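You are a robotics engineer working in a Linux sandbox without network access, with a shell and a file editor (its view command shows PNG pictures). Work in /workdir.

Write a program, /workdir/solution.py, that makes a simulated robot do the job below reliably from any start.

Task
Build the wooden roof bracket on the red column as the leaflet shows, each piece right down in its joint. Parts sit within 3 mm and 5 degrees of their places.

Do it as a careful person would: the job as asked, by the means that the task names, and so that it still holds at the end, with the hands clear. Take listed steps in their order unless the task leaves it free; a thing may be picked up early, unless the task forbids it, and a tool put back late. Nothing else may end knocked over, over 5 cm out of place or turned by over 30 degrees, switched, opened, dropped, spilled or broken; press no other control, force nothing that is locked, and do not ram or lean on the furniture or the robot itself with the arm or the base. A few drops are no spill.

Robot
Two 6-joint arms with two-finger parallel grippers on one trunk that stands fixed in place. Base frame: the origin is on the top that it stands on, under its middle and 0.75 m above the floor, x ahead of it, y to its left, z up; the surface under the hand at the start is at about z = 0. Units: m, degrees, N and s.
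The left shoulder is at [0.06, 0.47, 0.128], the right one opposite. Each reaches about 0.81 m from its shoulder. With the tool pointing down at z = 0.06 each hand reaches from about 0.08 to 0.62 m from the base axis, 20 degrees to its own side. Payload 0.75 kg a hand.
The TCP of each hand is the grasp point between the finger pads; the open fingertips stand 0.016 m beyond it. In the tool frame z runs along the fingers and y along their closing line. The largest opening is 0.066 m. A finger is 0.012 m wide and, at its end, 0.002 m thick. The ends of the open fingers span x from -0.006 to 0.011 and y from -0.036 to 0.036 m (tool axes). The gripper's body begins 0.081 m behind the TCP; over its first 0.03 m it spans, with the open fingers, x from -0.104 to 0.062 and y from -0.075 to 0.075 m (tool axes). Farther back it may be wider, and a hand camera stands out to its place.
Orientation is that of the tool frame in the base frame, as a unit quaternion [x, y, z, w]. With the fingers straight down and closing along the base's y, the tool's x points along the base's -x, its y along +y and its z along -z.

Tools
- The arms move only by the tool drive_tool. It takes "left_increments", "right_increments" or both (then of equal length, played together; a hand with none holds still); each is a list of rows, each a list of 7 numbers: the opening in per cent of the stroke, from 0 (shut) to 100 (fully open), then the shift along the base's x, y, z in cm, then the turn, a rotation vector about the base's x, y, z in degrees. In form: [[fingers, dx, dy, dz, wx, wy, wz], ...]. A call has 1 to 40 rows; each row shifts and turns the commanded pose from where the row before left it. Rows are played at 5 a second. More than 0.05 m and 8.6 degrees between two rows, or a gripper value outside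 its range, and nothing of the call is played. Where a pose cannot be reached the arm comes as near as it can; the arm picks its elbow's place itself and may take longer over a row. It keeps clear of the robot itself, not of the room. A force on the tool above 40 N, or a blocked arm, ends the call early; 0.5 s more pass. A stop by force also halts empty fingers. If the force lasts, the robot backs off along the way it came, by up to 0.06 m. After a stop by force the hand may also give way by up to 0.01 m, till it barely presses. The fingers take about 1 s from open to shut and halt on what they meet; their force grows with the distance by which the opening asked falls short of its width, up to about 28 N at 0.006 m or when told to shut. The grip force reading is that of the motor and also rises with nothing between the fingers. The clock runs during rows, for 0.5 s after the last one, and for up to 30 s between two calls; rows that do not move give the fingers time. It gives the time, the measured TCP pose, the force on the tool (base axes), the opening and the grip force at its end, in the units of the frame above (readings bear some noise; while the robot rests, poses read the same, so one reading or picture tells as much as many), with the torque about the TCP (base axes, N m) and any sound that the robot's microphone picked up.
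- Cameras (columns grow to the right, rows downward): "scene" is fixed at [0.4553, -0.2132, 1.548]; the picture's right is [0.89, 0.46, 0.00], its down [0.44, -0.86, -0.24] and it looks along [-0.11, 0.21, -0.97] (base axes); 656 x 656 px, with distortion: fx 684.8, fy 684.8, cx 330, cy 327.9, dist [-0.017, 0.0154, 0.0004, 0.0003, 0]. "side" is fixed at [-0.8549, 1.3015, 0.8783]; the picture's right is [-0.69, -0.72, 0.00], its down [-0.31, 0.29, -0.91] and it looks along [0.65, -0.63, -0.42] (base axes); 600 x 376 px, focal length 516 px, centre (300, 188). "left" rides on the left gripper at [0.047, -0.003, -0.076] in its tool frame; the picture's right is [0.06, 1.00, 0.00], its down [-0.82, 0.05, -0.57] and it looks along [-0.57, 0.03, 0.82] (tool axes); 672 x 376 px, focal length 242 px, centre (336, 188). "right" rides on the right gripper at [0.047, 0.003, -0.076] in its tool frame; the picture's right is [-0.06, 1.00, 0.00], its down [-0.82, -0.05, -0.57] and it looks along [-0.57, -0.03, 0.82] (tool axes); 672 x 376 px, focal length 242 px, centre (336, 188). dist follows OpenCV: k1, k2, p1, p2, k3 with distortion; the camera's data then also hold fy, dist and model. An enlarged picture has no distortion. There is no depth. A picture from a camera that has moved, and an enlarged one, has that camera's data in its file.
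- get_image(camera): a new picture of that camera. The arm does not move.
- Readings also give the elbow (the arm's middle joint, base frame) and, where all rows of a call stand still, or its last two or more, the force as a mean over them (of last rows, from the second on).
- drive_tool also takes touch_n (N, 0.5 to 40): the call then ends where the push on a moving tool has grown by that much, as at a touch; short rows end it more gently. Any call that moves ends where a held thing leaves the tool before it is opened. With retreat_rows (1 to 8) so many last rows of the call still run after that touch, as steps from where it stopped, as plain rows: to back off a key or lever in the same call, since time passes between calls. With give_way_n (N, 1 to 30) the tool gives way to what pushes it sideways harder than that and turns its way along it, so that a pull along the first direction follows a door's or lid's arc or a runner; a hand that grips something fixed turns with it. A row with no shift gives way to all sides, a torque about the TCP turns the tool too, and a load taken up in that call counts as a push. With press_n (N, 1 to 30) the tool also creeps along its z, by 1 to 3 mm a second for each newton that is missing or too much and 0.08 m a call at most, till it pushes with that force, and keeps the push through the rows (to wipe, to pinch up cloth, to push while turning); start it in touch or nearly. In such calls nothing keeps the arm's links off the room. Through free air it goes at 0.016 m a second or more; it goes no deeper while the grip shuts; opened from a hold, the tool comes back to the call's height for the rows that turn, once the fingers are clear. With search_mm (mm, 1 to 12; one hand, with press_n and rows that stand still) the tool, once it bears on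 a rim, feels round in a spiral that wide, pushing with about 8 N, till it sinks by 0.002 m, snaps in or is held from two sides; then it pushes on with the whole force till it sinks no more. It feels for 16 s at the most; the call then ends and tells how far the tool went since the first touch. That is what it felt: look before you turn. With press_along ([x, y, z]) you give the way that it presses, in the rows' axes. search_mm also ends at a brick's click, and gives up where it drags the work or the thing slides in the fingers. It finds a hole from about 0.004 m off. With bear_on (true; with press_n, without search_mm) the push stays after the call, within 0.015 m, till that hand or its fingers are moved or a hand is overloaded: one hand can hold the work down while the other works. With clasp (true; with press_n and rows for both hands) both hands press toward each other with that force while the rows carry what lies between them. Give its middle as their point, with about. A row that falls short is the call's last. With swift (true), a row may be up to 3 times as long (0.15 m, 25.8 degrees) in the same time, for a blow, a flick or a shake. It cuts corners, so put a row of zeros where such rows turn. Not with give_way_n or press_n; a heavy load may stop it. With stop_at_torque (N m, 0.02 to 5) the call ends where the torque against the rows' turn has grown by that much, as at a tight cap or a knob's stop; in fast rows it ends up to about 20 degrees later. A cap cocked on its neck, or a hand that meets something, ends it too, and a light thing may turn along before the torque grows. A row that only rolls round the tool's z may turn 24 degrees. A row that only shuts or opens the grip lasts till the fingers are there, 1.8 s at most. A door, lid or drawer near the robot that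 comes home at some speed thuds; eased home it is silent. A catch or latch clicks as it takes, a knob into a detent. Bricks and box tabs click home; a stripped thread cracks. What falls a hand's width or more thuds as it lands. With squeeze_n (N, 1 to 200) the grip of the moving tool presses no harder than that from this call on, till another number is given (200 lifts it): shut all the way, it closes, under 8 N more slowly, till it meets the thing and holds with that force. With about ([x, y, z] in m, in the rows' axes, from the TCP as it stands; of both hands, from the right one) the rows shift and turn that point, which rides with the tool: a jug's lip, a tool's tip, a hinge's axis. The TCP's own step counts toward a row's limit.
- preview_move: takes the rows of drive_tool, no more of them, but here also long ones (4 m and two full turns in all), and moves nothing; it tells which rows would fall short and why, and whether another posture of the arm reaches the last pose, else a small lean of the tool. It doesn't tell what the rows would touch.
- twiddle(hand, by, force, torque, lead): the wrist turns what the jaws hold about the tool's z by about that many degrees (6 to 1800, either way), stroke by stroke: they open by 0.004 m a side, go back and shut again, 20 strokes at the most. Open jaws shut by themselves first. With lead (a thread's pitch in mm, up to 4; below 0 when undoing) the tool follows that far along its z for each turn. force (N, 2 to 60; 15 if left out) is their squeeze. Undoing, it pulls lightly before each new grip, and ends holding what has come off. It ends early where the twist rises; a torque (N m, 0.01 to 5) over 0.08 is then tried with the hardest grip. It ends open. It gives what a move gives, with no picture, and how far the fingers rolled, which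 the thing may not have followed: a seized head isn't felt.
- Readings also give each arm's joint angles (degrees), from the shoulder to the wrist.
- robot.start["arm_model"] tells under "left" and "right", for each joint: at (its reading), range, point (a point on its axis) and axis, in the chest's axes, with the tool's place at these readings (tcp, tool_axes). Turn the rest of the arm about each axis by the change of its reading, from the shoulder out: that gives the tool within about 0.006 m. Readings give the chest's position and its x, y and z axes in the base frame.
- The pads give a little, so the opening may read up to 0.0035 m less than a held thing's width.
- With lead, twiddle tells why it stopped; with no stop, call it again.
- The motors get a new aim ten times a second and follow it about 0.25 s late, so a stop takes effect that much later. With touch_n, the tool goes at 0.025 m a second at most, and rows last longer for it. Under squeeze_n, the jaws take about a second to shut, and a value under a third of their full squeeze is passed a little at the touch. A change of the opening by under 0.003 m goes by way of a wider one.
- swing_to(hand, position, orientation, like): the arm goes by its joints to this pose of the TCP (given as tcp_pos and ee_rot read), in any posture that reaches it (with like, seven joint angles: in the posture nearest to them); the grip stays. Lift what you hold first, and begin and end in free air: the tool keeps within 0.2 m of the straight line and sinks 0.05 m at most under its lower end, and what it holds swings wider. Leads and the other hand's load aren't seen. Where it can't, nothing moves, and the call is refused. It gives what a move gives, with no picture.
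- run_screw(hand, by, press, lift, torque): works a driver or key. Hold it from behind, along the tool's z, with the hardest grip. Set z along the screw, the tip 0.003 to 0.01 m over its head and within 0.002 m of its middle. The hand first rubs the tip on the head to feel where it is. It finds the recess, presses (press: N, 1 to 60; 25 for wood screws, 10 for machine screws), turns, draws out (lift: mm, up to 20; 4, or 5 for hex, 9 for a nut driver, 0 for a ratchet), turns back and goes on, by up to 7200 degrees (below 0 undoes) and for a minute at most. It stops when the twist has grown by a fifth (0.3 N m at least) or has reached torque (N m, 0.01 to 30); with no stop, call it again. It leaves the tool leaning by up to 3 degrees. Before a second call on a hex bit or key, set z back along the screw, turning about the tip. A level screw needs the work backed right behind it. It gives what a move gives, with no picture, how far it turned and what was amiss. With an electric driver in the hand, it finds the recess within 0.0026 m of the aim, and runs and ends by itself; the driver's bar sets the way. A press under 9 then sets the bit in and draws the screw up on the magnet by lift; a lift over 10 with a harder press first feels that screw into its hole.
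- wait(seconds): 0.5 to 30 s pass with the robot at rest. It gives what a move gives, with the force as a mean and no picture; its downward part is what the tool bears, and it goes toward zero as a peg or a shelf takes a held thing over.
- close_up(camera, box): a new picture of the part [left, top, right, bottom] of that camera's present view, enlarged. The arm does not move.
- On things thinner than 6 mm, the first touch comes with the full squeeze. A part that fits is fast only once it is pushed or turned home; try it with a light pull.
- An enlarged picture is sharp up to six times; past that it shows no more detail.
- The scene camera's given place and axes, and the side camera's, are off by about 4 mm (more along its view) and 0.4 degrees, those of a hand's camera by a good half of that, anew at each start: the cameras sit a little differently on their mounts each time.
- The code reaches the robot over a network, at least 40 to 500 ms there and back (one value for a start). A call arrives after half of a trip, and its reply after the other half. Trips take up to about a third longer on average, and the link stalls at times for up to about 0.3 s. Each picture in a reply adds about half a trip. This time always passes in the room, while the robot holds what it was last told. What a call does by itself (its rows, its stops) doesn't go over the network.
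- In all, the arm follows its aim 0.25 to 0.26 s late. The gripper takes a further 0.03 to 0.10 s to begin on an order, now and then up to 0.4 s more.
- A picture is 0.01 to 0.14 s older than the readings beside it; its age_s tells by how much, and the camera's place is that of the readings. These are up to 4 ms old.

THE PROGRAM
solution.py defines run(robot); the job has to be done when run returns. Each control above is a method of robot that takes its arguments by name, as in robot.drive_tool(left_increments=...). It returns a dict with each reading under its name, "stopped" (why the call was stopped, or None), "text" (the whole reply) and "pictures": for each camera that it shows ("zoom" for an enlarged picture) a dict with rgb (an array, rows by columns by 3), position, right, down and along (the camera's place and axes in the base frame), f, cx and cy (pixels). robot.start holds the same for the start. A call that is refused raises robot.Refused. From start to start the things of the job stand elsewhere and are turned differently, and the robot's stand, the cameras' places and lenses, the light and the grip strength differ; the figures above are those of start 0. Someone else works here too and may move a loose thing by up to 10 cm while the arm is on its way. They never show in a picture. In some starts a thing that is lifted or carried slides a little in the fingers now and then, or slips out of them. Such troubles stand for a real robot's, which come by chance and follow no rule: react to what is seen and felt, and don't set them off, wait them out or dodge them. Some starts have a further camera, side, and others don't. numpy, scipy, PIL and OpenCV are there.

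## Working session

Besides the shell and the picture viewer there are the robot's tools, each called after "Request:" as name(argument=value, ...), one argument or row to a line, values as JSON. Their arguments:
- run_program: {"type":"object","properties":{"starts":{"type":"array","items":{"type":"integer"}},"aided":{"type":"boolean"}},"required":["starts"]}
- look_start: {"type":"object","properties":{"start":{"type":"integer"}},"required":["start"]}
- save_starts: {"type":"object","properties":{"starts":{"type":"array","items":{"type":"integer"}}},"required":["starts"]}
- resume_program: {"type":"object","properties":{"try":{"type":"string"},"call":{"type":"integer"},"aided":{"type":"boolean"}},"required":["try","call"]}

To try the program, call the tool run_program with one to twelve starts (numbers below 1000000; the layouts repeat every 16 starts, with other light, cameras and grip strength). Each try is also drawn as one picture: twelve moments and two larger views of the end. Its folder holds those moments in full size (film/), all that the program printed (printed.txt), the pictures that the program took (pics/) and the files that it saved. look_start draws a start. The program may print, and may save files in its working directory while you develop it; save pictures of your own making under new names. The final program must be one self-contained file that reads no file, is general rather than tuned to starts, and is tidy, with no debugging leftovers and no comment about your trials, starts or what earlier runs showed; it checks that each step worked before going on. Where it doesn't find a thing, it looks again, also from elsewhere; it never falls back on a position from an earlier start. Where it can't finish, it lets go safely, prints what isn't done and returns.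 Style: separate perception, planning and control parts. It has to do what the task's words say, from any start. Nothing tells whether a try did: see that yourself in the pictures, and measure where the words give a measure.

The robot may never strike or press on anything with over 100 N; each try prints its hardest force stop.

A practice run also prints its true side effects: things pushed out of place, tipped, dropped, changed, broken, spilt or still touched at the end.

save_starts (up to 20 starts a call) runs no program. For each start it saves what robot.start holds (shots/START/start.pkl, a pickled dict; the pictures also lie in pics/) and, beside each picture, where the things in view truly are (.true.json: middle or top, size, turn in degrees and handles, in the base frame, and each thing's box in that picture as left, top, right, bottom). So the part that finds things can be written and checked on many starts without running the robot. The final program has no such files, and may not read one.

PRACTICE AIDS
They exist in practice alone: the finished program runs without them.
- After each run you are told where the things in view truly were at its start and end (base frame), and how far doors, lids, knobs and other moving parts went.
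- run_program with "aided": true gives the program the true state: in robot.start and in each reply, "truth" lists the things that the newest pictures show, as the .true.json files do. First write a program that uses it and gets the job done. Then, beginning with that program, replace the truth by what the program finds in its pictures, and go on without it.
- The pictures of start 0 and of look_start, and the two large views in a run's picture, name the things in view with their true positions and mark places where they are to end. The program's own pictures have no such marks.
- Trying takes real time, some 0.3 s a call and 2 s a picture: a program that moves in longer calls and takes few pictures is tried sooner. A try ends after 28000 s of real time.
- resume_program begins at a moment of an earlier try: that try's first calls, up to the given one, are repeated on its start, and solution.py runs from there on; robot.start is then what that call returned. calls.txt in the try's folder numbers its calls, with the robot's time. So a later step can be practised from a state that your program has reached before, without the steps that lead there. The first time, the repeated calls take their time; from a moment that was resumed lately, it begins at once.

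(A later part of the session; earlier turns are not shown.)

```bash
cd /workdir && sed -n 1801,2180p solution.py
```

```text
            if (direct or plan_relay(site, option.hand, option.piece, hold, seat)
                    or plan_hand_over(site, option.hand, seat.kind, hold)):
                best = option
    return best


def is_at_risk(site, piece):
    """Whether the bracket will be in the way of taking this piece once the next seat is filled."""
    def trouble(by):
        for manner in MANNERS:
            cost = min(best_reach(obstacles, piece.kind, piece.world, hold, manner).cost + extra
                       for obstacles in (Obstacles(site, hand, [piece], by=by, give=manner.give) for hand in site.hands)
                       for hold, extra in holds(piece.kind))
            if np.isfinite(cost):
                return cost + manner.cost
        return np.inf

    if len(site.empty) < 2 or norm(piece.middle - site.column.middle) > 0.3:
        return False
    later = trouble(site.empty[1])
    return later > 3.5 and later > trouble(None) + 1


def plan_pick(site):
    """The piece to take next: one that sits badly, one that is about to be shut in, or else one for the next seat."""
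    seat = site.empty[0]
    if site.perched:
        return best_pick(site, site.seat_for(site.perched[0].kind), site.perched[:1])
    for piece in site.loose:
        if is_at_risk(site, piece) and (pick := best_pick(site, site.seat_for(piece.kind), [piece])):
            return pick
    return best_pick(site, seat, [piece for piece in site.loose if piece.kind is seat.kind])


def plan_spot(site, hand, piece, hold, seat, rest, onward=()):
    """Where on the table to put a piece down in this rest, so that one of the onward deliveries can start there."""
    kind = piece.kind
    obstacles = {each: Obstacles(site, each, [piece], by=seat) for each in site.hands}
    patch = box(*(np.arange(-extent - 8 * MM, extent + 10 * MM, 4 * MM) for extent in kind.solid.high[:2]), [0])
    spots = []
    for place in np.array(box(np.arange(0.12, 0.55, 0.03), np.arange(-0.42, 0.5, 0.03), [2 * MM])):
        far = sum((norm(place - each.base.world[:3, 3]) - 0.36) ** 2 for each in {hand} | {r.hand for r in onward[:1]})
        for yaw in np.arange(0, 2 * np.pi / (kind.symmetry if tilt_of(rest) < DEG else 1), 22.5 * DEG):
            frame = pose(place, rot_z(yaw))
            cells = np.clip(to_cells(apply(frame, patch)).astype(int), 0, np.array(site.rough.shape) - 1)
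            spots.append((20 * far + 12 * site.rough[tuple(cells.T)].mean() ** 0.5, len(spots), frame @ rest))
    options = []
    for cost, _, frame in sorted(spots):
        if len(options) == 8:
            break
        if obstacles[hand].room_round(apply(frame, kind.solid.skin[::3]), 25 * MM) < 25 * MM:
            continue
        put = best_reach(obstacles[hand], kind, frame, hold)
        if put:
            again = min((best_reach(obstacles[each.hand], kind, frame, each.hold).cost / 2 + each.cost
                         for each in onward), default=0.0)
            if np.isfinite(again):
                options.append(Reach(cost + put.cost / 2 + again, hand, put.frame, hold))
    return min(options, default=Reach(np.inf))


def overhang(tool):
    """How far the open hand reaches below z = 0."""
    return max(0.0, -apply(tool, np.vstack([finger_skin(STROKE), PALM.skin]))[:, 2].min())


def plan_relay(site, hand, piece, hold, seat):
    """Where to stand a piece upright so that it can be taken from there to the seat."""
    if overhang(hold):
        return Reach(np.inf)
    return plan_spot(site, hand, piece, hold, seat, np.eye(4), sorted(filter(None, deliveries(site, seat)))[:10])


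def plan_lay_aside(site, hand, piece, hold, seat):
    """Where to put a piece down on whichever face is most nearly turned away from the hand."""
    rests = [turned for rest in piece.kind.rests(True) for turned in piece.kind.alike(rest)]
    rest = min(rests, key=lambda each: (each @ hold)[2, 2])
    return plan_spot(site, hand, piece, hold, seat, shifted(rest, overhang(rest @ hold) * UP))


def gap_between_hands(kind, first, second):
    """The room between two hands, each open, that come to these holds on one piece or leave them."""
    skin = np.vstack([finger_skin(NARROW.opening(kind, first)), PALM.skin])
    half, gaps = NARROW.opening(kind, second) / 2, []
    for backs in ((0, 0), (0.02, 0), (0.05, 0), (0, 0.02), (0, 0.05)):
        points = apply(inverse(standing_off(second, backs[1])) @ standing_off(first, backs[0]), skin)
        gaps.append(PALM.gap(points).min())
        gaps += [solid.gap(points - (0, sign * half, 0)).min() for sign, solid in FINGERS.items()]
    return min(gaps)


def plan_hand_over(site, giver, kind, hold):
    """Where in the air the other hand can take a piece over, by a hold in which it can be set down upright."""
    taker, matches = site.other(giver), []
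    for (other, cost), turn in itertools.product(holds(kind), kind.alike(np.eye(4))):
        gap = gap_between_hands(kind, hold, turn @ other)
        if gap > 2 * MM:
            matches.append(Reach(cost + 15 * MM / min(gap, 20 * MM), taker, None, turn @ other))
    random, options = np.random.default_rng(0), []
    for _ in range(2500):
        place = random.uniform((0.2, -0.2, 0.22), (0.42, 0.2, 0.4))
        frame = pose(place, Rotation.from_quat(random.normal(size=4)).as_matrix())
        giving = giver.joints_for(frame @ hold)
        for match in sorted(matches)[:8] if strain(giver, giving) < 2 else ():
            taking = [taker.joints_for(standing_off(frame @ match.hold, back)) for back in (0, WIDE_STANDOFF)]
            cost = match.cost + strain(giver, giving) + max(strain(taker, joints) for joints in taking)
            options.append((Reach(cost, taker, frame, match.hold, manner=NARROW), giving, taking))
    obstacles = {hand: Obstacles(site, hand) for hand in site.hands}
    for option, giving, taking in sorted(options, key=lambda each: each[0]):
        if option and all(obstacles[hand].room(joints, MARGIN) >= MARGIN
                          for hand, joints in ((giver, giving), *((taker, joints) for joints in taking))):
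            return option
    return Reach(np.inf)


# ---------------------------------------------------------------------------------------------
# Viewpoints
# ---------------------------------------------------------------------------------------------

def viewpoints(hand, spot, elevations, distances):
    """Postures in which the camera sees the spot clear of its own fingers, each with its heading."""
    for heading, elevation, distance in itertools.product(np.arange(0, 360, 15) * DEG, elevations, distances):
        axes = tool_pose((0, 0, 0), heading, 76 * DEG - elevation)[:3, :3]
        camera = spot + distance * rot_z(heading) @ (-np.cos(elevation), 0, np.sin(elevation))
        joints = hand.joints_for(pose(camera - axes @ hand.camera.local[:3, 3], axes))
        if hand.kinematics.leeway(joints) > 3 * DEG:
            yield joints, heading, camera


def plan_watch(site, holder, seat):
    """Postures, the best first, from which the other hand sees both the held piece and its seat."""
    watcher, spot = site.other(holder), site.target(seat)[:3, 3]
    obstacles, bodies = Obstacles(site, watcher, other_hand=True), site.built + holder.bodies[:3] + [holder.held]
    edges = [np.vstack([apply(piece.world, piece.solid.points[::9]) for piece in group])
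             for group in ([holder.held], {guide.piece for guide in seat.guides})]
    edges = [points[np.argsort(norm(points - spot, axis=1))[:150:3]] for points in edges]
    options, elevations = [], np.array([15, 27, 40]) * DEG
    for joints, heading, camera in viewpoints(watcher, spot + 8 * MM * UP, elevations, (0.2, 0.27, 0.35)):
        across = abs(np.cos(heading) * holder.tool.world[0, 1] + np.sin(heading) * holder.tool.world[1, 1])
        cost = (0.3 * strain(watcher, joints) + 5 * norm(camera - spot) + (1 - across)
                + 0.3 * min(1.0, norm(joints - watcher.joints)))
        options.append((cost, len(options), joints, camera))
    ranked = []
    for cost, number, joints, camera in sorted(options):
        if len(ranked) < 30 and obstacles.room(joints, MARGIN + 8 * MM) >= MARGIN + 8 * MM:
            seen = [np.mean(first_hits(camera, points - camera, bodies)[0] > 0.995) for points in edges]
            ranked.append((cost + sum(0.5 / (share + 0.03) for share in seen), number, joints))
    return [joints for _, _, joints in sorted(ranked)]


def plan_search(site, interest, searched):
    """The spot most worth a look, and the hands and postures that show most round it, the best first."""
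    worth = interest.astype(np.float32)
    for spot, _ in searched:
        worth *= 1 - 0.75 * np.exp(-(norm(AREA - spot[:2], axis=2) / 0.09) ** 2)
    worth = cv2.GaussianBlur(worth, (0, 0), 0.03 / CELL)
    spot = np.r_[AREA[np.unravel_index(worth.argmax(), worth.shape)], 0.0]
    weights = (interest * (norm(AREA - spot[:2], axis=2) < 0.14))[::4, ::4]
    points = np.c_[AREA[::4, ::4][weights > 0], np.full(np.sum(weights > 0), MID_LEVEL / 2)]
    weights = weights[weights > 0] / max(weights.sum(), 1e-9)
    options, screens = [], site.fixtures + site.built + [site.leaflet]
    for hand in (hand for hand in site.hands if not hand.held):
        obstacles = Obstacles(site, hand)
        for joints, _, camera in viewpoints(hand, spot, np.array([50, 65, 80]) * DEG, (0.27, 0.36)):
            if obstacles.room(joints, MARGIN) >= MARGIN:
                tool = hand.tool_at(joints)
                fingers = [Body(tool @ pose((0, sign * STROKE / 2, 0)), solid) for sign, solid in FINGERS.items()]
                local = apply(inverse(tool @ hand.camera.local), points)
                seen = np.all(np.abs(local[:, :2]) < local[:, 2:] * (1.3, 0.7), axis=1)
                seen &= first_hits(camera, points - camera, screens + fingers)[0] > 1
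                tried = sum(np.exp(-(norm(camera - place) / 0.1) ** 2) for _, place in searched)
                cost = 0.3 * strain(hand, joints) + 5 * norm((camera - spot)[:2]) - 6 * weights @ seen + 2 * tried
                options.append((cost, len(options), hand, joints, camera))
    return spot, [option[2:] for option in sorted(options)]


# =============================================================================================
# Control: one arm
# =============================================================================================


class Setback(Exception):
    """Something did not work, and the step has to be begun anew."""


class Friction:
    """How far the aims have to lead the joints; a Kalman filter learns it from the moves.

    The lead has four parts of six values each: the offset of the commanded pose, the give under
    the arm's weight, a local remainder, and the band of friction within which a joint stays stuck.
    """
    OFFSET, LOCAL = slice(0, 6), slice(12, 18)
    SCATTER = np.array([0.07, 0.17, 0.28, 0.12, 0.22, 0.14]) * DEG
    ADRIFT = np.array([5 * MM] * 3 + [0.9 * DEG] * 3)  # how far the commanded pose may be from the one read

    def __init__(self, kinematics):
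        self.kinematics = kinematics
        self.values = np.r_[np.zeros(6), np.array([0, 2.3, 0.8, 6, 4, 0]) * DEG, np.zeros(6), np.ones(6)]
        self.covariance = np.diag(np.r_[self.ADRIFT, np.array([0, 1, 1, 5, 5, 0]) * DEG,
                                        [0.25 * DEG] * 6, [0, 0.2, 0, 0, 0, 0]] ** 2)

    def rows(self, joints, ways):
        joints = np.clip(joints, *self.kinematics.limits.T)  # a stretched arm would make the offset boundless
        tool = self.kinematics.tool(joints)
        offset = np.linalg.solve(self.kinematics.jacobian(joints, tool[:3, 3]), block_diag(np.eye(3), tool[:3, :3]))
        levers = self.kinematics.jacobian(joints, apply(tool, (0, 0, -0.12)))[2]
        bands = np.array([0.15, 0.25 - 1.15 * levers[SHOULDER], 0.28, 0.15, 0.15, 0.16]) * DEG
        return np.hstack([offset, np.diag(levers), np.eye(6), np.diag(ways * bands)])

    def aim_for(self, joints, ways):
        """The aim that brings each joint here from below (way 1) or from above (way -1)."""
        return joints + self.rows(joints, ways) @ self.values

    def ways(self, joints, aim):
        """Where in their bands of friction the joints rest, from -1 to 1."""
        middle = self.aim_for(joints, 0)
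        return (aim - middle) / (self.aim_for(joints, 1) - middle)

    def forget(self, part, share, spread):
        keep = np.ones(len(self.values))
        keep[part] = np.sqrt(1 - share)
        self.values, self.covariance = keep * self.values, np.outer(keep, keep) * self.covariance
        self.covariance[part, part] += share * spread ** 2 * np.eye(6)

    def learn(self, joints, aim, ways, travelled):
        """Takes in where the joints have come to rest. A way of 0 is not known; it counts only after a long move."""
        self.forget(self.LOCAL, min(1.0, 0.02 + travelled), 0.25 * DEG)
        far, rows = travelled > 0.1, self.rows(joints, ways)
        noise = self.SCATTER ** 2 + (ways == 0) * (0.4 * DEG if far else 100.0) ** 2
        surprise = aim - joints - rows @ self.values
        oddness = surprise @ np.linalg.solve(rows @ self.covariance @ rows.T + np.diag(noise), surprise) / 30
        if oddness > 1 and far:
            self.covariance[self.OFFSET, self.OFFSET] += np.diag(self.ADRIFT ** 2) * oddness
        elif oddness > 1:
            noise *= oddness
        gain = self.covariance @ rows.T @ np.linalg.inv(rows @ self.covariance @ rows.T + np.diag(noise))
        self.values += gain @ surprise
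        self.covariance -= gain @ rows @ self.covariance


class Drive:
    """Moves one arm."""

    def __init__(self, robot, hand):
        self.robot, self.hand, self.kinematics = robot, hand, hand.kinematics
        self.friction = Friction(hand.kinematics)
        self.aim, self.command = hand.joints, hand.reading
        self.opening = STROKE

    def rows_to(self, aim, stride):
        """Rows, none longer than the stride, that take the command to this aim."""
        count = 1
        while True:
            tools = [self.command] + [self.kinematics.tool(each) for each in np.linspace(self.aim, aim, count + 1)[1:]]
            steps = np.array([np.r_[after[:3, 3] - before[:3, 3], to_turn(after[:3, :3] @ before[:3, :3].T)]
                              for before, after in zip(tools, tools[1:])])
            excess = max(norm(steps[:, :3], axis=1).max() / stride, norm(steps[:, 3:], axis=1).max() / (8 * DEG))
            if excess <= 1:
                break
            count = max(count + 1, int(count * excess))
        self.aim, self.command = aim, tools[-1]
        return [[100 * self.opening / STROKE, *step[:3] * 100, *step[3:] / DEG] for step in steps]

    def play(self, aims, stride=0.03):
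        """Sends the arm through these aims."""
        hand, before = self.hand, self.hand.angles
        rows = np.array([row for aim in aims for row in self.rows_to(aim, stride)])
        for first in range(0, len(rows), 40):
            reply = self.robot.drive_tool(**{hand.side + '_increments': rows[first:first + 40].tolist()})
            hand.read(reply)
            if reply['stopped'] or 'out of reach' in reply['text']:
                self.aim, self.command = hand.joints, hand.reading
                self.friction.forget(Friction.OFFSET, 1.0, Friction.ADRIFT)
                hand.failures.append(hand.joints)
                raise Setback(f'the {hand.side} arm was stopped: {reply["stopped"] or "out of reach"}')
        moved = hand.angles - before
        if len(aims) > 1:
            ways = np.sign(aims[-1] - aims[-2]) * (np.abs(aims[-1] - aims[-2]) > 2 * DEG)
        else:
            strained = np.trunc(np.clip(self.friction.ways(hand.angles, self.aim), -1, 1))
            ways = np.where(np.abs(moved) > 0.15 * DEG, np.sign(moved), strained)
        self.friction.learn(hand.angles, self.aim, ways, norm(moved))
        if hand.held and self.opening == 0 and hand.opening < 8 * MM:
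            raise Setback(f'the {hand.held.kind.name} has slipped out')

    def grip(self, opening):
        self.opening = opening
        self.play([self.aim])

    def follow(self, path, stride=0.03):
        """Goes through these postures."""
        legs = np.diff([self.hand.joints, *path], axis=0)
        self.play([self.friction.aim_for(joints, np.clip(leg / (0.3 * DEG), -1, 1)) for joints, leg in zip(path, legs)],
                  stride)
        if np.abs(self.hand.angles - path[-1]).max() > 8 * DEG:
            raise Setback(f'the {self.hand.side} arm has not got to where it was sent')

    def nudge(self, change):
        """Turns some joints a little, and eases the others so that they stay stuck."""
        angles = self.hand.angles
        ways = np.where(change != 0, np.sign(change), np.clip(self.friction.ways(angles, self.aim), -0.3, 0.3))
        self.play([self.friction.aim_for(angles + change, ways)], 0.01)

    def misfit(self, body, goal, tolerance, on_arc=False):
        """How far a body on the tool is from its goal, and what each joint does about that (in tolerances).

        On the arc, it only has to be where the shoulder alone will bring it down to the goal.
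        """
        now = body.world
        error = np.r_[goal[:3, 3] - now[:3, 3], to_turn(goal[:3, :3] @ now[:3, :3].T)]
        effect = self.kinematics.jacobian(self.hand.joints, now[:3, 3])
        shear = np.eye(6)
        if on_arc:
            shear[:, 2] = -effect[:, SHOULDER] / effect[2, SHOULDER]
            shear[2, 2] = 1
        weigh = block_diag(goal[:3, :3].T, goal[:3, :3].T) @ shear / tolerance[:, None]
        return weigh @ error, weigh @ effect

    @staticmethod
    def within(error, factor=1.0):
        return max(norm(error[:2]), *np.abs(error[2:])) <= factor

    def settle(self, body, goal, tolerance, on_arc=False, tries=12):
        """Brings a body on the tool to its goal, stirring as few joints as will do."""
        for _ in range(tries):
            error, effect = self.misfit(body, goal, tolerance, on_arc)
            if self.within(error) or (self.hand.is_borne and goal[2, 3] < body.world[2, 3]):
                break
            best_cost, best = np.inf, None
            for chosen in map(np.array, itertools.islice(itertools.product((False, True), repeat=6), 1, None)):
                own = effect[:, chosen] * DEG
                turn = np.linalg.solve(own.T @ own + 0.5 * np.eye(chosen.sum()), own.T @ error)
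                cost = np.sum((error - own @ turn) ** 2) + 0.5 * turn @ turn + np.sum((0.06 * own) ** 2 + 0.01)
                if cost < best_cost:
                    best_cost, best = cost, np.zeros(6)
                    best[chosen] = 0.9 * turn * DEG
            self.nudge(best)
        return self.within(self.misfit(body, goal, tolerance, on_arc)[0])

    def sink(self, body, level, step=5 * MM):
        """Lowers a body on the tool to a level by the shoulder alone, unless it is held up on the way."""
        shoulder, stuck = np.eye(6)[SHOULDER], 0
        steady = self.friction.aim_for(self.hand.angles, 0)
        while (left := body.world[2, 3] - level) > 1.2 * MM and stuck < 3 and not self.hand.is_borne:
            lever = -self.kinematics.jacobian(self.hand.joints, body.world[:3, 3])[2, SHOULDER]
            lower = self.friction.aim_for(self.hand.angles + shoulder * min(left, step) / lever, shoulder)
            self.play([np.where(shoulder, lower, steady)], 0.02)
            stuck = stuck + 1 if body.world[2, 3] - level > left - 0.4 * MM else 0

    def bend(self):
        """Bends a stretched arm by its joints; rows could bend its elbow the wrong way."""
        hand = self.hand
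        lack = self.kinematics.limits[ELBOW, 0] - hand.angles[ELBOW]
        if lack < 4 * DEG:
            return
        aim = hand.angles + (lack + 20 * DEG) * np.array([0, -0.7, 1, 0, -0.3, 0])
        tool = self.kinematics.tool(aim)
        try:
            hand.read(self.robot.swing_to(hand=hand.side, position=tool[:3, 3].tolist(),
                                          orientation=Rotation.from_matrix(tool[:3, :3]).as_quat().tolist(),
                                          like=np.insert(aim * hand.senses / DEG, 2, 0.0).tolist()))
        except self.robot.Refused:
            return
        self.aim, self.command = aim, tool
        self.friction.forget(Friction.OFFSET, 1.0, Friction.ADRIFT)

    def rise(self, height):
        """Lifts the tool by the shoulder alone."""
        self.follow([swung_up(self.hand, self.hand.joints, height)], 0.01)


# =============================================================================================
# Control: the job
# =============================================================================================

ROUGHLY = tolerances((2.0, 2.0, 3.0), (3, 4, 3))
FOR_GRASP = tolerances((1.5, 2.0, 1.3), (2.5, 4, 3))
FOR_BLOCK = tolerances((0.5, 0.5, 1.5), (1.2, 1.2, 1.5))
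FOR_BAR = tolerances((0.55, 0.5, 1.5), (1.2, 0.7, 0.4))
CENTRED = tolerances((1.0, 1.3, 4.0), (5, 5, 0.7))
```

```bash
cd /workdir && sed -n 2181,2554p solution.py
```

```text
SEATED = tolerances((2.0, 2.0, 1.2), (7, 3.5, 5))
SAME_HOLD = tolerances((9, 9, 9), (10, 10, 10))
SLIDES = np.array([-24, -16, -8, 8, 16, 24]) * MM  # where a green bar is sought that may have slid in its slot
HOVER = 3 * MM       # how far above a joint a piece is lined up
ENGAGED = 3.5 * MM   # how far it then goes in before the next look
LET_GO = 1.5 * MM    # how far above its place it is let go, so that the hand does not bear on the bracket
PATIENCE = 60        # steps without progress after which the job is given up; a setback counts as three


class Insertion:
    """Brings a held piece down into its joint, watched by the hands' cameras."""

    def __init__(self, eyes, drive, hands, seat):
        self.eyes, self.drive, self.hands, self.seat = eyes, drive, hands, seat
        self.site, self.hand, self.piece = eyes.site, drive.hand, drive.hand.held
        self.radius = 70 * MM if seat.kind.is_bar else 45 * MM
        self.tolerance = FOR_BAR if seat.kind.is_bar else FOR_BLOCK
        self.aim_off, self.hold = np.array([seat.lead, 0.0, 0.0]), self.piece.local

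    @property
    def target(self):
        return self.site.target(self.seat)

    @property
    def height(self):
        return apply(inverse(self.target), self.piece.world[:3, 3])[2]

    def posture(self, gate, height):
        """The posture, so far above a gate, from which the shoulder alone lowers the piece through it."""
        entering = shifted(self.target @ pose(self.aim_off), (gate - MM) * UP) @ inverse(self.piece.local)
        return swung_up(self.hand, self.hand.joints_for(entering), height + MM)

    def look(self, fresh=()):
        """Updates the model, with a wider search if need be; False if piece or bracket are not made out."""
        needed = [self.site.built, [self.piece]]
        spot = self.target[:3, 3] + 12 * MM * UP
        fit = self.eyes.look(self.hands, spot, self.radius + 35 * MM * bool(fresh), fresh, needed)
        if not fit or fit.share(self.piece) < CLEARLY:
            self.eyes.look_in_hand(self.hand)
            fit = self.eyes.look(self.hands, spot, self.radius + 60 * MM, self.hands, needed)
        if np.any(np.abs(step_between(self.hold, self.piece.local)) > SAME_HOLD):
            raise Setback(f'the {self.piece.kind.name} has shifted in the fingers')
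        return bool(fit)

    def line_up(self, gate):
        for tried in range(7):
            goal = self.hand.tool_at(self.posture(gate, HOVER)) @ self.piece.local
            error = self.drive.misfit(self.piece, goal, self.tolerance, on_arc=True)[0]
            if self.drive.within(error, 1.3 + 0.12 * tried):
                return True
            settled = self.drive.settle(self.piece, goal, self.tolerance, on_arc=True)
            if not self.look() or (tried > 2 and not settled):
                break
        return False

    def enter(self):
        """Takes the piece through its gates; False if it is caught at one."""
        gates = self.seat.gates
        for gate, level in zip(gates, [below + HOVER for below in gates[1:]] + [gates[-1] - ENGAGED]):
            if not self.line_up(gate):
                return False
            self.drive.sink(self.piece, self.target[2, 3] + level, 7 * MM)
            if not self.look() or self.height > gate - 1.6 * MM:
                return False
        return True

    def centre(self):
        """Lets a bar draw the bracket, within the play of its joints, square and centred over the column."""
        for _ in range(3):
            goal = self.site.column.world @ self.seat.nominal @ pose(3 * MM * UP)
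            if self.seat.kind.colour == GREEN:  # its notch has to stay in line with the slots for the blue bar
                goal = goal @ pose(step_between(goal, self.target)[:3] * [1, 0, 0])
            if self.drive.within(self.drive.misfit(self.piece, goal, CENTRED)[0]):
                break
            self.drive.settle(self.piece, goal, 1.2 * FOR_BAR, tries=5)
            if not self.look():
                break

    def finish(self):
        """Lowers the piece the rest of the way."""
        if self.seat.kind.is_bar:
            self.drive.sink(self.piece, self.target[2, 3] + 3.5 * MM)
            self.centre()
        self.drive.sink(self.piece, self.target[2, 3] + LET_GO)


class Job:
    def __init__(self, robot):
        self.site = Site(robot.start)
        self.eyes = Eyes(robot, self.site)
        self.drives = {hand: Drive(robot, hand) for hand in self.site.hands}
        self.random = np.random.default_rng(0)

    def build(self):
        site = self.site
        for hand in site.hands:
            self.eyes.calibrate(hand, *self.eyes.fingers_view(hand))
        self.eyes.suspect()
        most, effort = 0, 0
        while site.empty and effort < PATIENCE:
            effort += 1 if self.attempt(self.advance) else 3
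            if len(site.built) > most:
                most, effort = len(site.built), 0
        self.stand_clear()
        if site.empty:
            print('Not in place:', ', '.join(seat.kind.name for seat in site.empty))
        else:
            print('The bracket is built.')

    def attempt(self, step, *arguments):
        """Runs a step; after a setback the hands back off and the model is put right."""
        try:
            step(*arguments)
            return True
        except Setback as setback:
            print(f'Setback: {setback}.')
        for hand in self.site.hands:
            hand.setbacks += 1
            with suppress(Setback):
                self.back_off(hand)
        return False

    def advance(self):
        """Does the next thing that the state of the work calls for."""
        site, seat = self.site, self.site.empty[0]
        hand = next((hand for hand in site.hands if hand.held), None)
        if site.lacking() or (self.eyes.due and site.missing()):
            self.take_stock()
            if site.lacking():
                self.eyes.start_afresh()
                raise Setback(f'no {site.lacking().name} is in sight')
        elif not hand:
            self.pick(plan_pick(site))
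        elif (hand.held.kind is seat.kind and not site.perched and hand.setbacks % 3 < 2
              and (plan := plan_delivery(site, hand, seat))):
            self.fit_in(hand, seat, plan)
        else:
            self.pass_on(hand)

    def stand_clear(self):
        for hand in self.site.hands * 3:
            if hand.held:
                self.attempt(self.pass_on, hand)
        for hand in self.site.hands:
            self.attempt(self.rest, hand)

    # Getting about

    def travel(self, hand, goal, make_way=True):
        """Takes a hand to a posture; the other one makes way if it has to."""
        self.drives[hand].bend()
        path = plan_path(self.site, hand, goal)
        if path is None and make_way:
            with suppress(Setback):
                self.rest(self.site.other(hand))
            path = plan_path(self.site, hand, goal)
        path = path or plan_path(self.site, hand, goal, thorough=True)
        if path is None:
            hand.failures.append(goal)
            raise Setback(f'the {hand.side} hand finds no way')
        self.drives[hand].follow(path[1:])
        hand.recall(goal)

    def rest(self, hand, aside=False):
        goal = drawn_in(hand, hand.outward * (100 if aside else 15) * DEG)
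        if norm(goal - hand.joints) > 5 * DEG:
            self.travel(hand, goal, make_way=False)

    def back_off(self, hand):
        """Notes a piece that has slipped out, and lifts a hand that is close to something."""
        site, drive = self.site, self.drives[hand]
        if hand.held and hand.opening < 8 * MM:
            self.eyes.lose(hand.give_up(), fallen=True)
        if not hand.held and drive.opening == 0:
            drive.grip(min(hand.opening + 14 * MM, STROKE))
        if site.column and Obstacles(site, hand).room(hand.joints, 10 * MM) < 10 * MM:
            drive.follow([lifted(hand, hand.joints, 30 * MM)], 0.01)

    def take_stock(self):
        """Looks for what is missing: first with the scene camera, then with the hands' own."""
        site, self.eyes.due = self.site, False
        for hand in site.hands:
            with suppress(Setback):
                self.rest(hand, aside=not hand.held)
        self.eyes.survey()
        for _ in range(16):
            if not site.missing() or self.eyes.interest.sum() * CELL ** 2 < (15 * MM) ** 2:
                break
            spot, options = plan_search(site, self.eyes.interest, self.eyes.searched)
            hand, joints, camera = options[0] if options else (None, None, spot)
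            self.eyes.searched.append((spot, camera))
            if hand:
                self.drives[hand].opening = STROKE
                self.travel(hand, joints)
                self.eyes.search(hand, spot)

    # Taking and putting down

    def grasp(self, plan, on_table=True):
        """Closes a hand on a piece that lies about, or that the other hand holds out."""
        site, hand, piece = self.site, plan.hand, plan.piece
        drive, hold = self.drives[hand], inverse(piece.world) @ plan.frame @ plan.hold
        radius = np.inf if piece.kind.is_bar else 0.08
        near = PAD[2] - between_fingers(piece.kind, hold)[:, 2].min() + 12 * MM

        def tool(back=0.0):
            return standing_off(piece.world @ hold, back)

        def fail(reason):
            hand.failures.append(hand.joints)
            raise Setback(reason)

        def look(size, fresh, share):
            if not self.eyes.look([hand], tool()[:3, 3], size, fresh, [[piece]], share):
                if on_table:
                    self.eyes.lose(piece)
                    self.eyes.search(hand, piece.middle)
                fail(f'the {piece.kind.name} is not where it was')

        drive.opening = plan.manner.opening(piece.kind, hold)
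        self.travel(hand, hand.joints_for(tool(STANDOFF if on_table else WIDE_STANDOFF)), make_way=on_table)
        look(radius, [hand], 0.5)
        if on_table and self.eyes.disturbed and self.eyes.is_turned_over(hand, piece, radius):
            raise Setback(f'the {piece.kind.name} lies on another face than it seemed to')
        drive.follow([hand.joints_for(tool(near))], 0.015)
        look(0.7 * radius, (), 0.55)
        if Obstacles(site, hand, [piece], give=plan.manner.give).room(hand.joints_for(tool()), 0.0) < -2 * MM:
            fail(f'there is no room for the fingers beside the {piece.kind.name}')
        drive.settle(hand.tool, tool(near), ROUGHLY if plan.manner is EASY else FOR_GRASP, tries=6)
        drive.follow([hand.joints_for(tool(MM))], 0.004)
        short = -step_between(tool(), hand.tool.world)[2]
        on_rim = np.clip(21 * MM - apply(hold, PAD)[2], 0, 8 * MM)  # how much higher the fingers still get a hold
        goal = tool(min(short, on_rim) if short > 4 * MM else 0.0)
        drive.settle(hand.tool, goal, FOR_GRASP, tries=4)
        if not drive.within(drive.misfit(hand.tool, goal, FOR_GRASP)[0], 2.5):
            fail(f'the fingers do not get down beside the {piece.kind.name}')
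        drive.grip(0.0)
        width = 2 * piece.kind.core[2] if abs(hold[2, 1]) > 0.7 else piece.kind.width
        if abs(hand.opening - width) > 4 * MM:
            self.eyes.lose(piece)
            fail(f'the {piece.kind.name} was missed')
        site.loose.remove(piece)
        hand.take(piece)
        hand.setbacks = 0

    def pick(self, plan):
        if not plan:
            self.eyes.suspect()
            raise Setback(f'no {self.site.empty[0].kind.name} can be reached')
        hand = plan.hand
        self.grasp(plan)
        way_up = [lifted(hand, hand.joints, 25 * MM), hand.joints_for(standing_off(hand.tool.world))]
        self.drives[hand].follow(way_up, 0.015)
        self.eyes.look_in_hand(hand)

    def pass_on(self, hand):
        """Gets rid of a piece that cannot go to its seat as it is held."""
        site, piece, hold = self.site, hand.held, inverse(hand.held.local)
        seat = site.seat_for(piece.kind)
        if plan := plan_relay(site, hand, piece, hold, seat):
            self.put_down(hand, plan)
        elif hand.setbacks < 4 and (plan := plan_hand_over(site, hand, piece.kind, hold)):
            self.hand_over(hand, plan)
        elif plan := plan_lay_aside(site, hand, piece, hold, seat):
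            self.put_down(hand, plan)
        else:
            raise Setback(f'there is no room to put the {piece.kind.name} down')

    def hand_over(self, giver, plan):
        site, piece = self.site, giver.held
        self.travel(giver, giver.joints_for(plan.frame @ inverse(piece.local)))
        self.eyes.look_in_hand(giver)
        held = piece.local
        site.loose.append(giver.give_up())
        plan.piece, plan.frame = piece, piece.world
        try:
            self.grasp(plan, on_table=False)
        except Setback:
            site.loose = [each for each in site.loose if each is not piece]
            piece.local = giver.tool.world @ held
            giver.take(piece)
            self.let_go(plan.hand, self.drives[plan.hand].opening or plan.hand.opening + NARROW.spare)
            raise
        self.let_go(giver, giver.opening + NARROW.spare)
        self.eyes.look_in_hand(plan.hand)

    def let_go(self, hand, opening):
        """Opens a hand and draws it back."""
        self.drives[hand].grip(min(opening, STROKE))
        self.drives[hand].follow([hand.joints_for(standing_off(hand.tool.world))], 0.015)

    def put_down(self, hand, plan):
        site, drive, piece = self.site, self.drives[hand], hand.held
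        self.travel(hand, hand.joints_for(shifted(plan.frame @ plan.hold, 45 * MM * UP)))
        self.eyes.look([hand], plan.frame[:3, 3], np.inf, [hand], [[piece]])
        drive.follow([hand.joints_for(shifted(plan.frame, 10 * MM * UP) @ inverse(piece.local))], 0.015)
        drive.sink(piece, plan.frame[2, 3] - 10 * MM, 4 * MM)
        site.loose.append(hand.give_up())
        gap = apply(plan.frame, piece.solid.corners)[:, 2].min() - 2 * MM
        piece.local = shifted(plan.frame, np.r_[(piece.world - plan.frame)[:2, 3], -gap])
        piece.local = site.resting(piece)
        self.let_go(hand, hand.opening + EASY.spare)

    # Fitting a piece into the bracket

    def fit_in(self, hand, seat, plan):
        site, drive, piece = self.site, self.drives[hand], hand.held
        turn = min(piece.kind.alike(np.eye(4)), key=lambda each: norm(site.target(seat) @ each - plan.frame))
        piece.local = piece.local @ inverse(turn)
        insertion = Insertion(self.eyes, drive, [hand], seat)
        self.travel(hand, insertion.posture(seat.gates[0], 35 * MM))
        if not insertion.look([hand]):
            hand.failures.append(hand.joints)
            self.eyes.lose_bracket()
            drive.rise(50 * MM)
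            raise Setback('the bracket is not where it was')
        if not plan_delivery(site, hand, seat) or hand.kinematics.leeway(insertion.posture(0.0, 0.0)) < -2 * DEG:
            raise Setback(f'the {piece.kind.name} has shifted in the fingers')
        watchers = self.post_watcher(hand, seat)
        insertion.hands += watchers
        for tried in range(3):
            drive.follow([insertion.posture(seat.gates[0], 11 * MM)], 0.01)
            if insertion.look(() if tried else watchers) and insertion.enter():
                break
            insertion.aim_off[:2] = self.random.normal((seat.lead, 0), 0.3 * MM)
        else:
            hand.failures.append(hand.joints)
            drive.rise(25 * MM)
            for guide in site.uppermost():
                if guide in seat.guides and guide.kind.colour == GREEN:
                    self.check_seated(insertion.hands, guide, SLIDES)
            self.check_neighbours(insertion.hands, self.eyes.look(insertion.hands, insertion.target[:3, 3], 0.12))
            raise Setback(f'the {piece.kind.name} does not go into its joint')
        insertion.finish()
        seat.piece = hand.give_up()
        piece.hand_to(seat.carrier.piece)
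        drive.grip(min(piece.kind.width + EASY.spare, STROKE))
        drive.rise(45 * MM)
        self.check_neighbours(insertion.hands, self.check_seated(insertion.hands, seat))

    def check_neighbours(self, hands, fit):
        """Looks closely at each piece that lies on top and did not show as it should in this fit."""
        for seat in self.site.uppermost():
            if fit.expected[seat.piece] > 25 and fit.share(seat.piece) < BORNE_OUT:
                self.check_seated(hands, seat)

    def check_seated(self, hands, seat, slides=()):
        """Makes sure that a piece is down in its joint, and gives the fit that shows it."""
        site, piece = self.site, seat.piece
        before, core = piece.local, pose(piece.kind.core)
        for wider in (1.0, 1.6):
            radius = wider * (85 * MM if piece.kind.is_bar else 60 * MM) + max(slides, default=0.0)
            fit = self.eyes.inspect(hands, piece, radius, [piece.world @ pose((slide, 0, 0)) for slide in slides])
            if fit.share(piece) <= BORNE_OUT:
                piece.local = before
            elif np.all(np.abs(step_between(site.target(seat) @ core, piece.world @ core)) < SEATED):
                return fit
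        site.loose += site.vacate(seat)
        raise Setback(f'the {piece.kind.name} is not down in its joint')

    def post_watcher(self, holder, seat):
        """Brings the other hand to where it sees the joint from the side, if it can get there."""
        watcher = self.site.other(holder)
        self.drives[watcher].opening = STROKE
        for joints in plan_watch(self.site, holder, seat)[:4]:
            if path := plan_path(self.site, watcher, joints):
                self.drives[watcher].follow(path[1:])
                watcher.recall(joints)
                return [watcher]
        return []


def run(robot):
    Job(robot).build()
```

```bash
cd /workdir && ls dev/short 2>&1; wc -l solution.py && grep -n "open(\|import \|truth" solution.py | head -20 && python3 -c "import solution; print(solution.run)" && cp solution.py dev/final_041.py && ls runs | tail -3
```

```text
ls: cannot access 'dev/short': No such file or directory
2554 solution.py
11:import itertools
12:from collections import Counter
13:from contextlib import suppress
14:from dataclasses import dataclass
15:from functools import cached_property
17:import cv2
18:import numpy as np
19:from scipy.linalg import block_diag
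20:from scipy.spatial import ConvexHull
21:from scipy.spatial.transform import Rotation
1605:                if not is_open(route[-1], step):
1616:                route.append(next((index for index in later if is_open(whole[route[-1]], whole[index])), route[-1] + 1))
1635:    def is_open(first, second):
<function run at 0x7fed05973100>
039_start83
040_start17
040_start83
```

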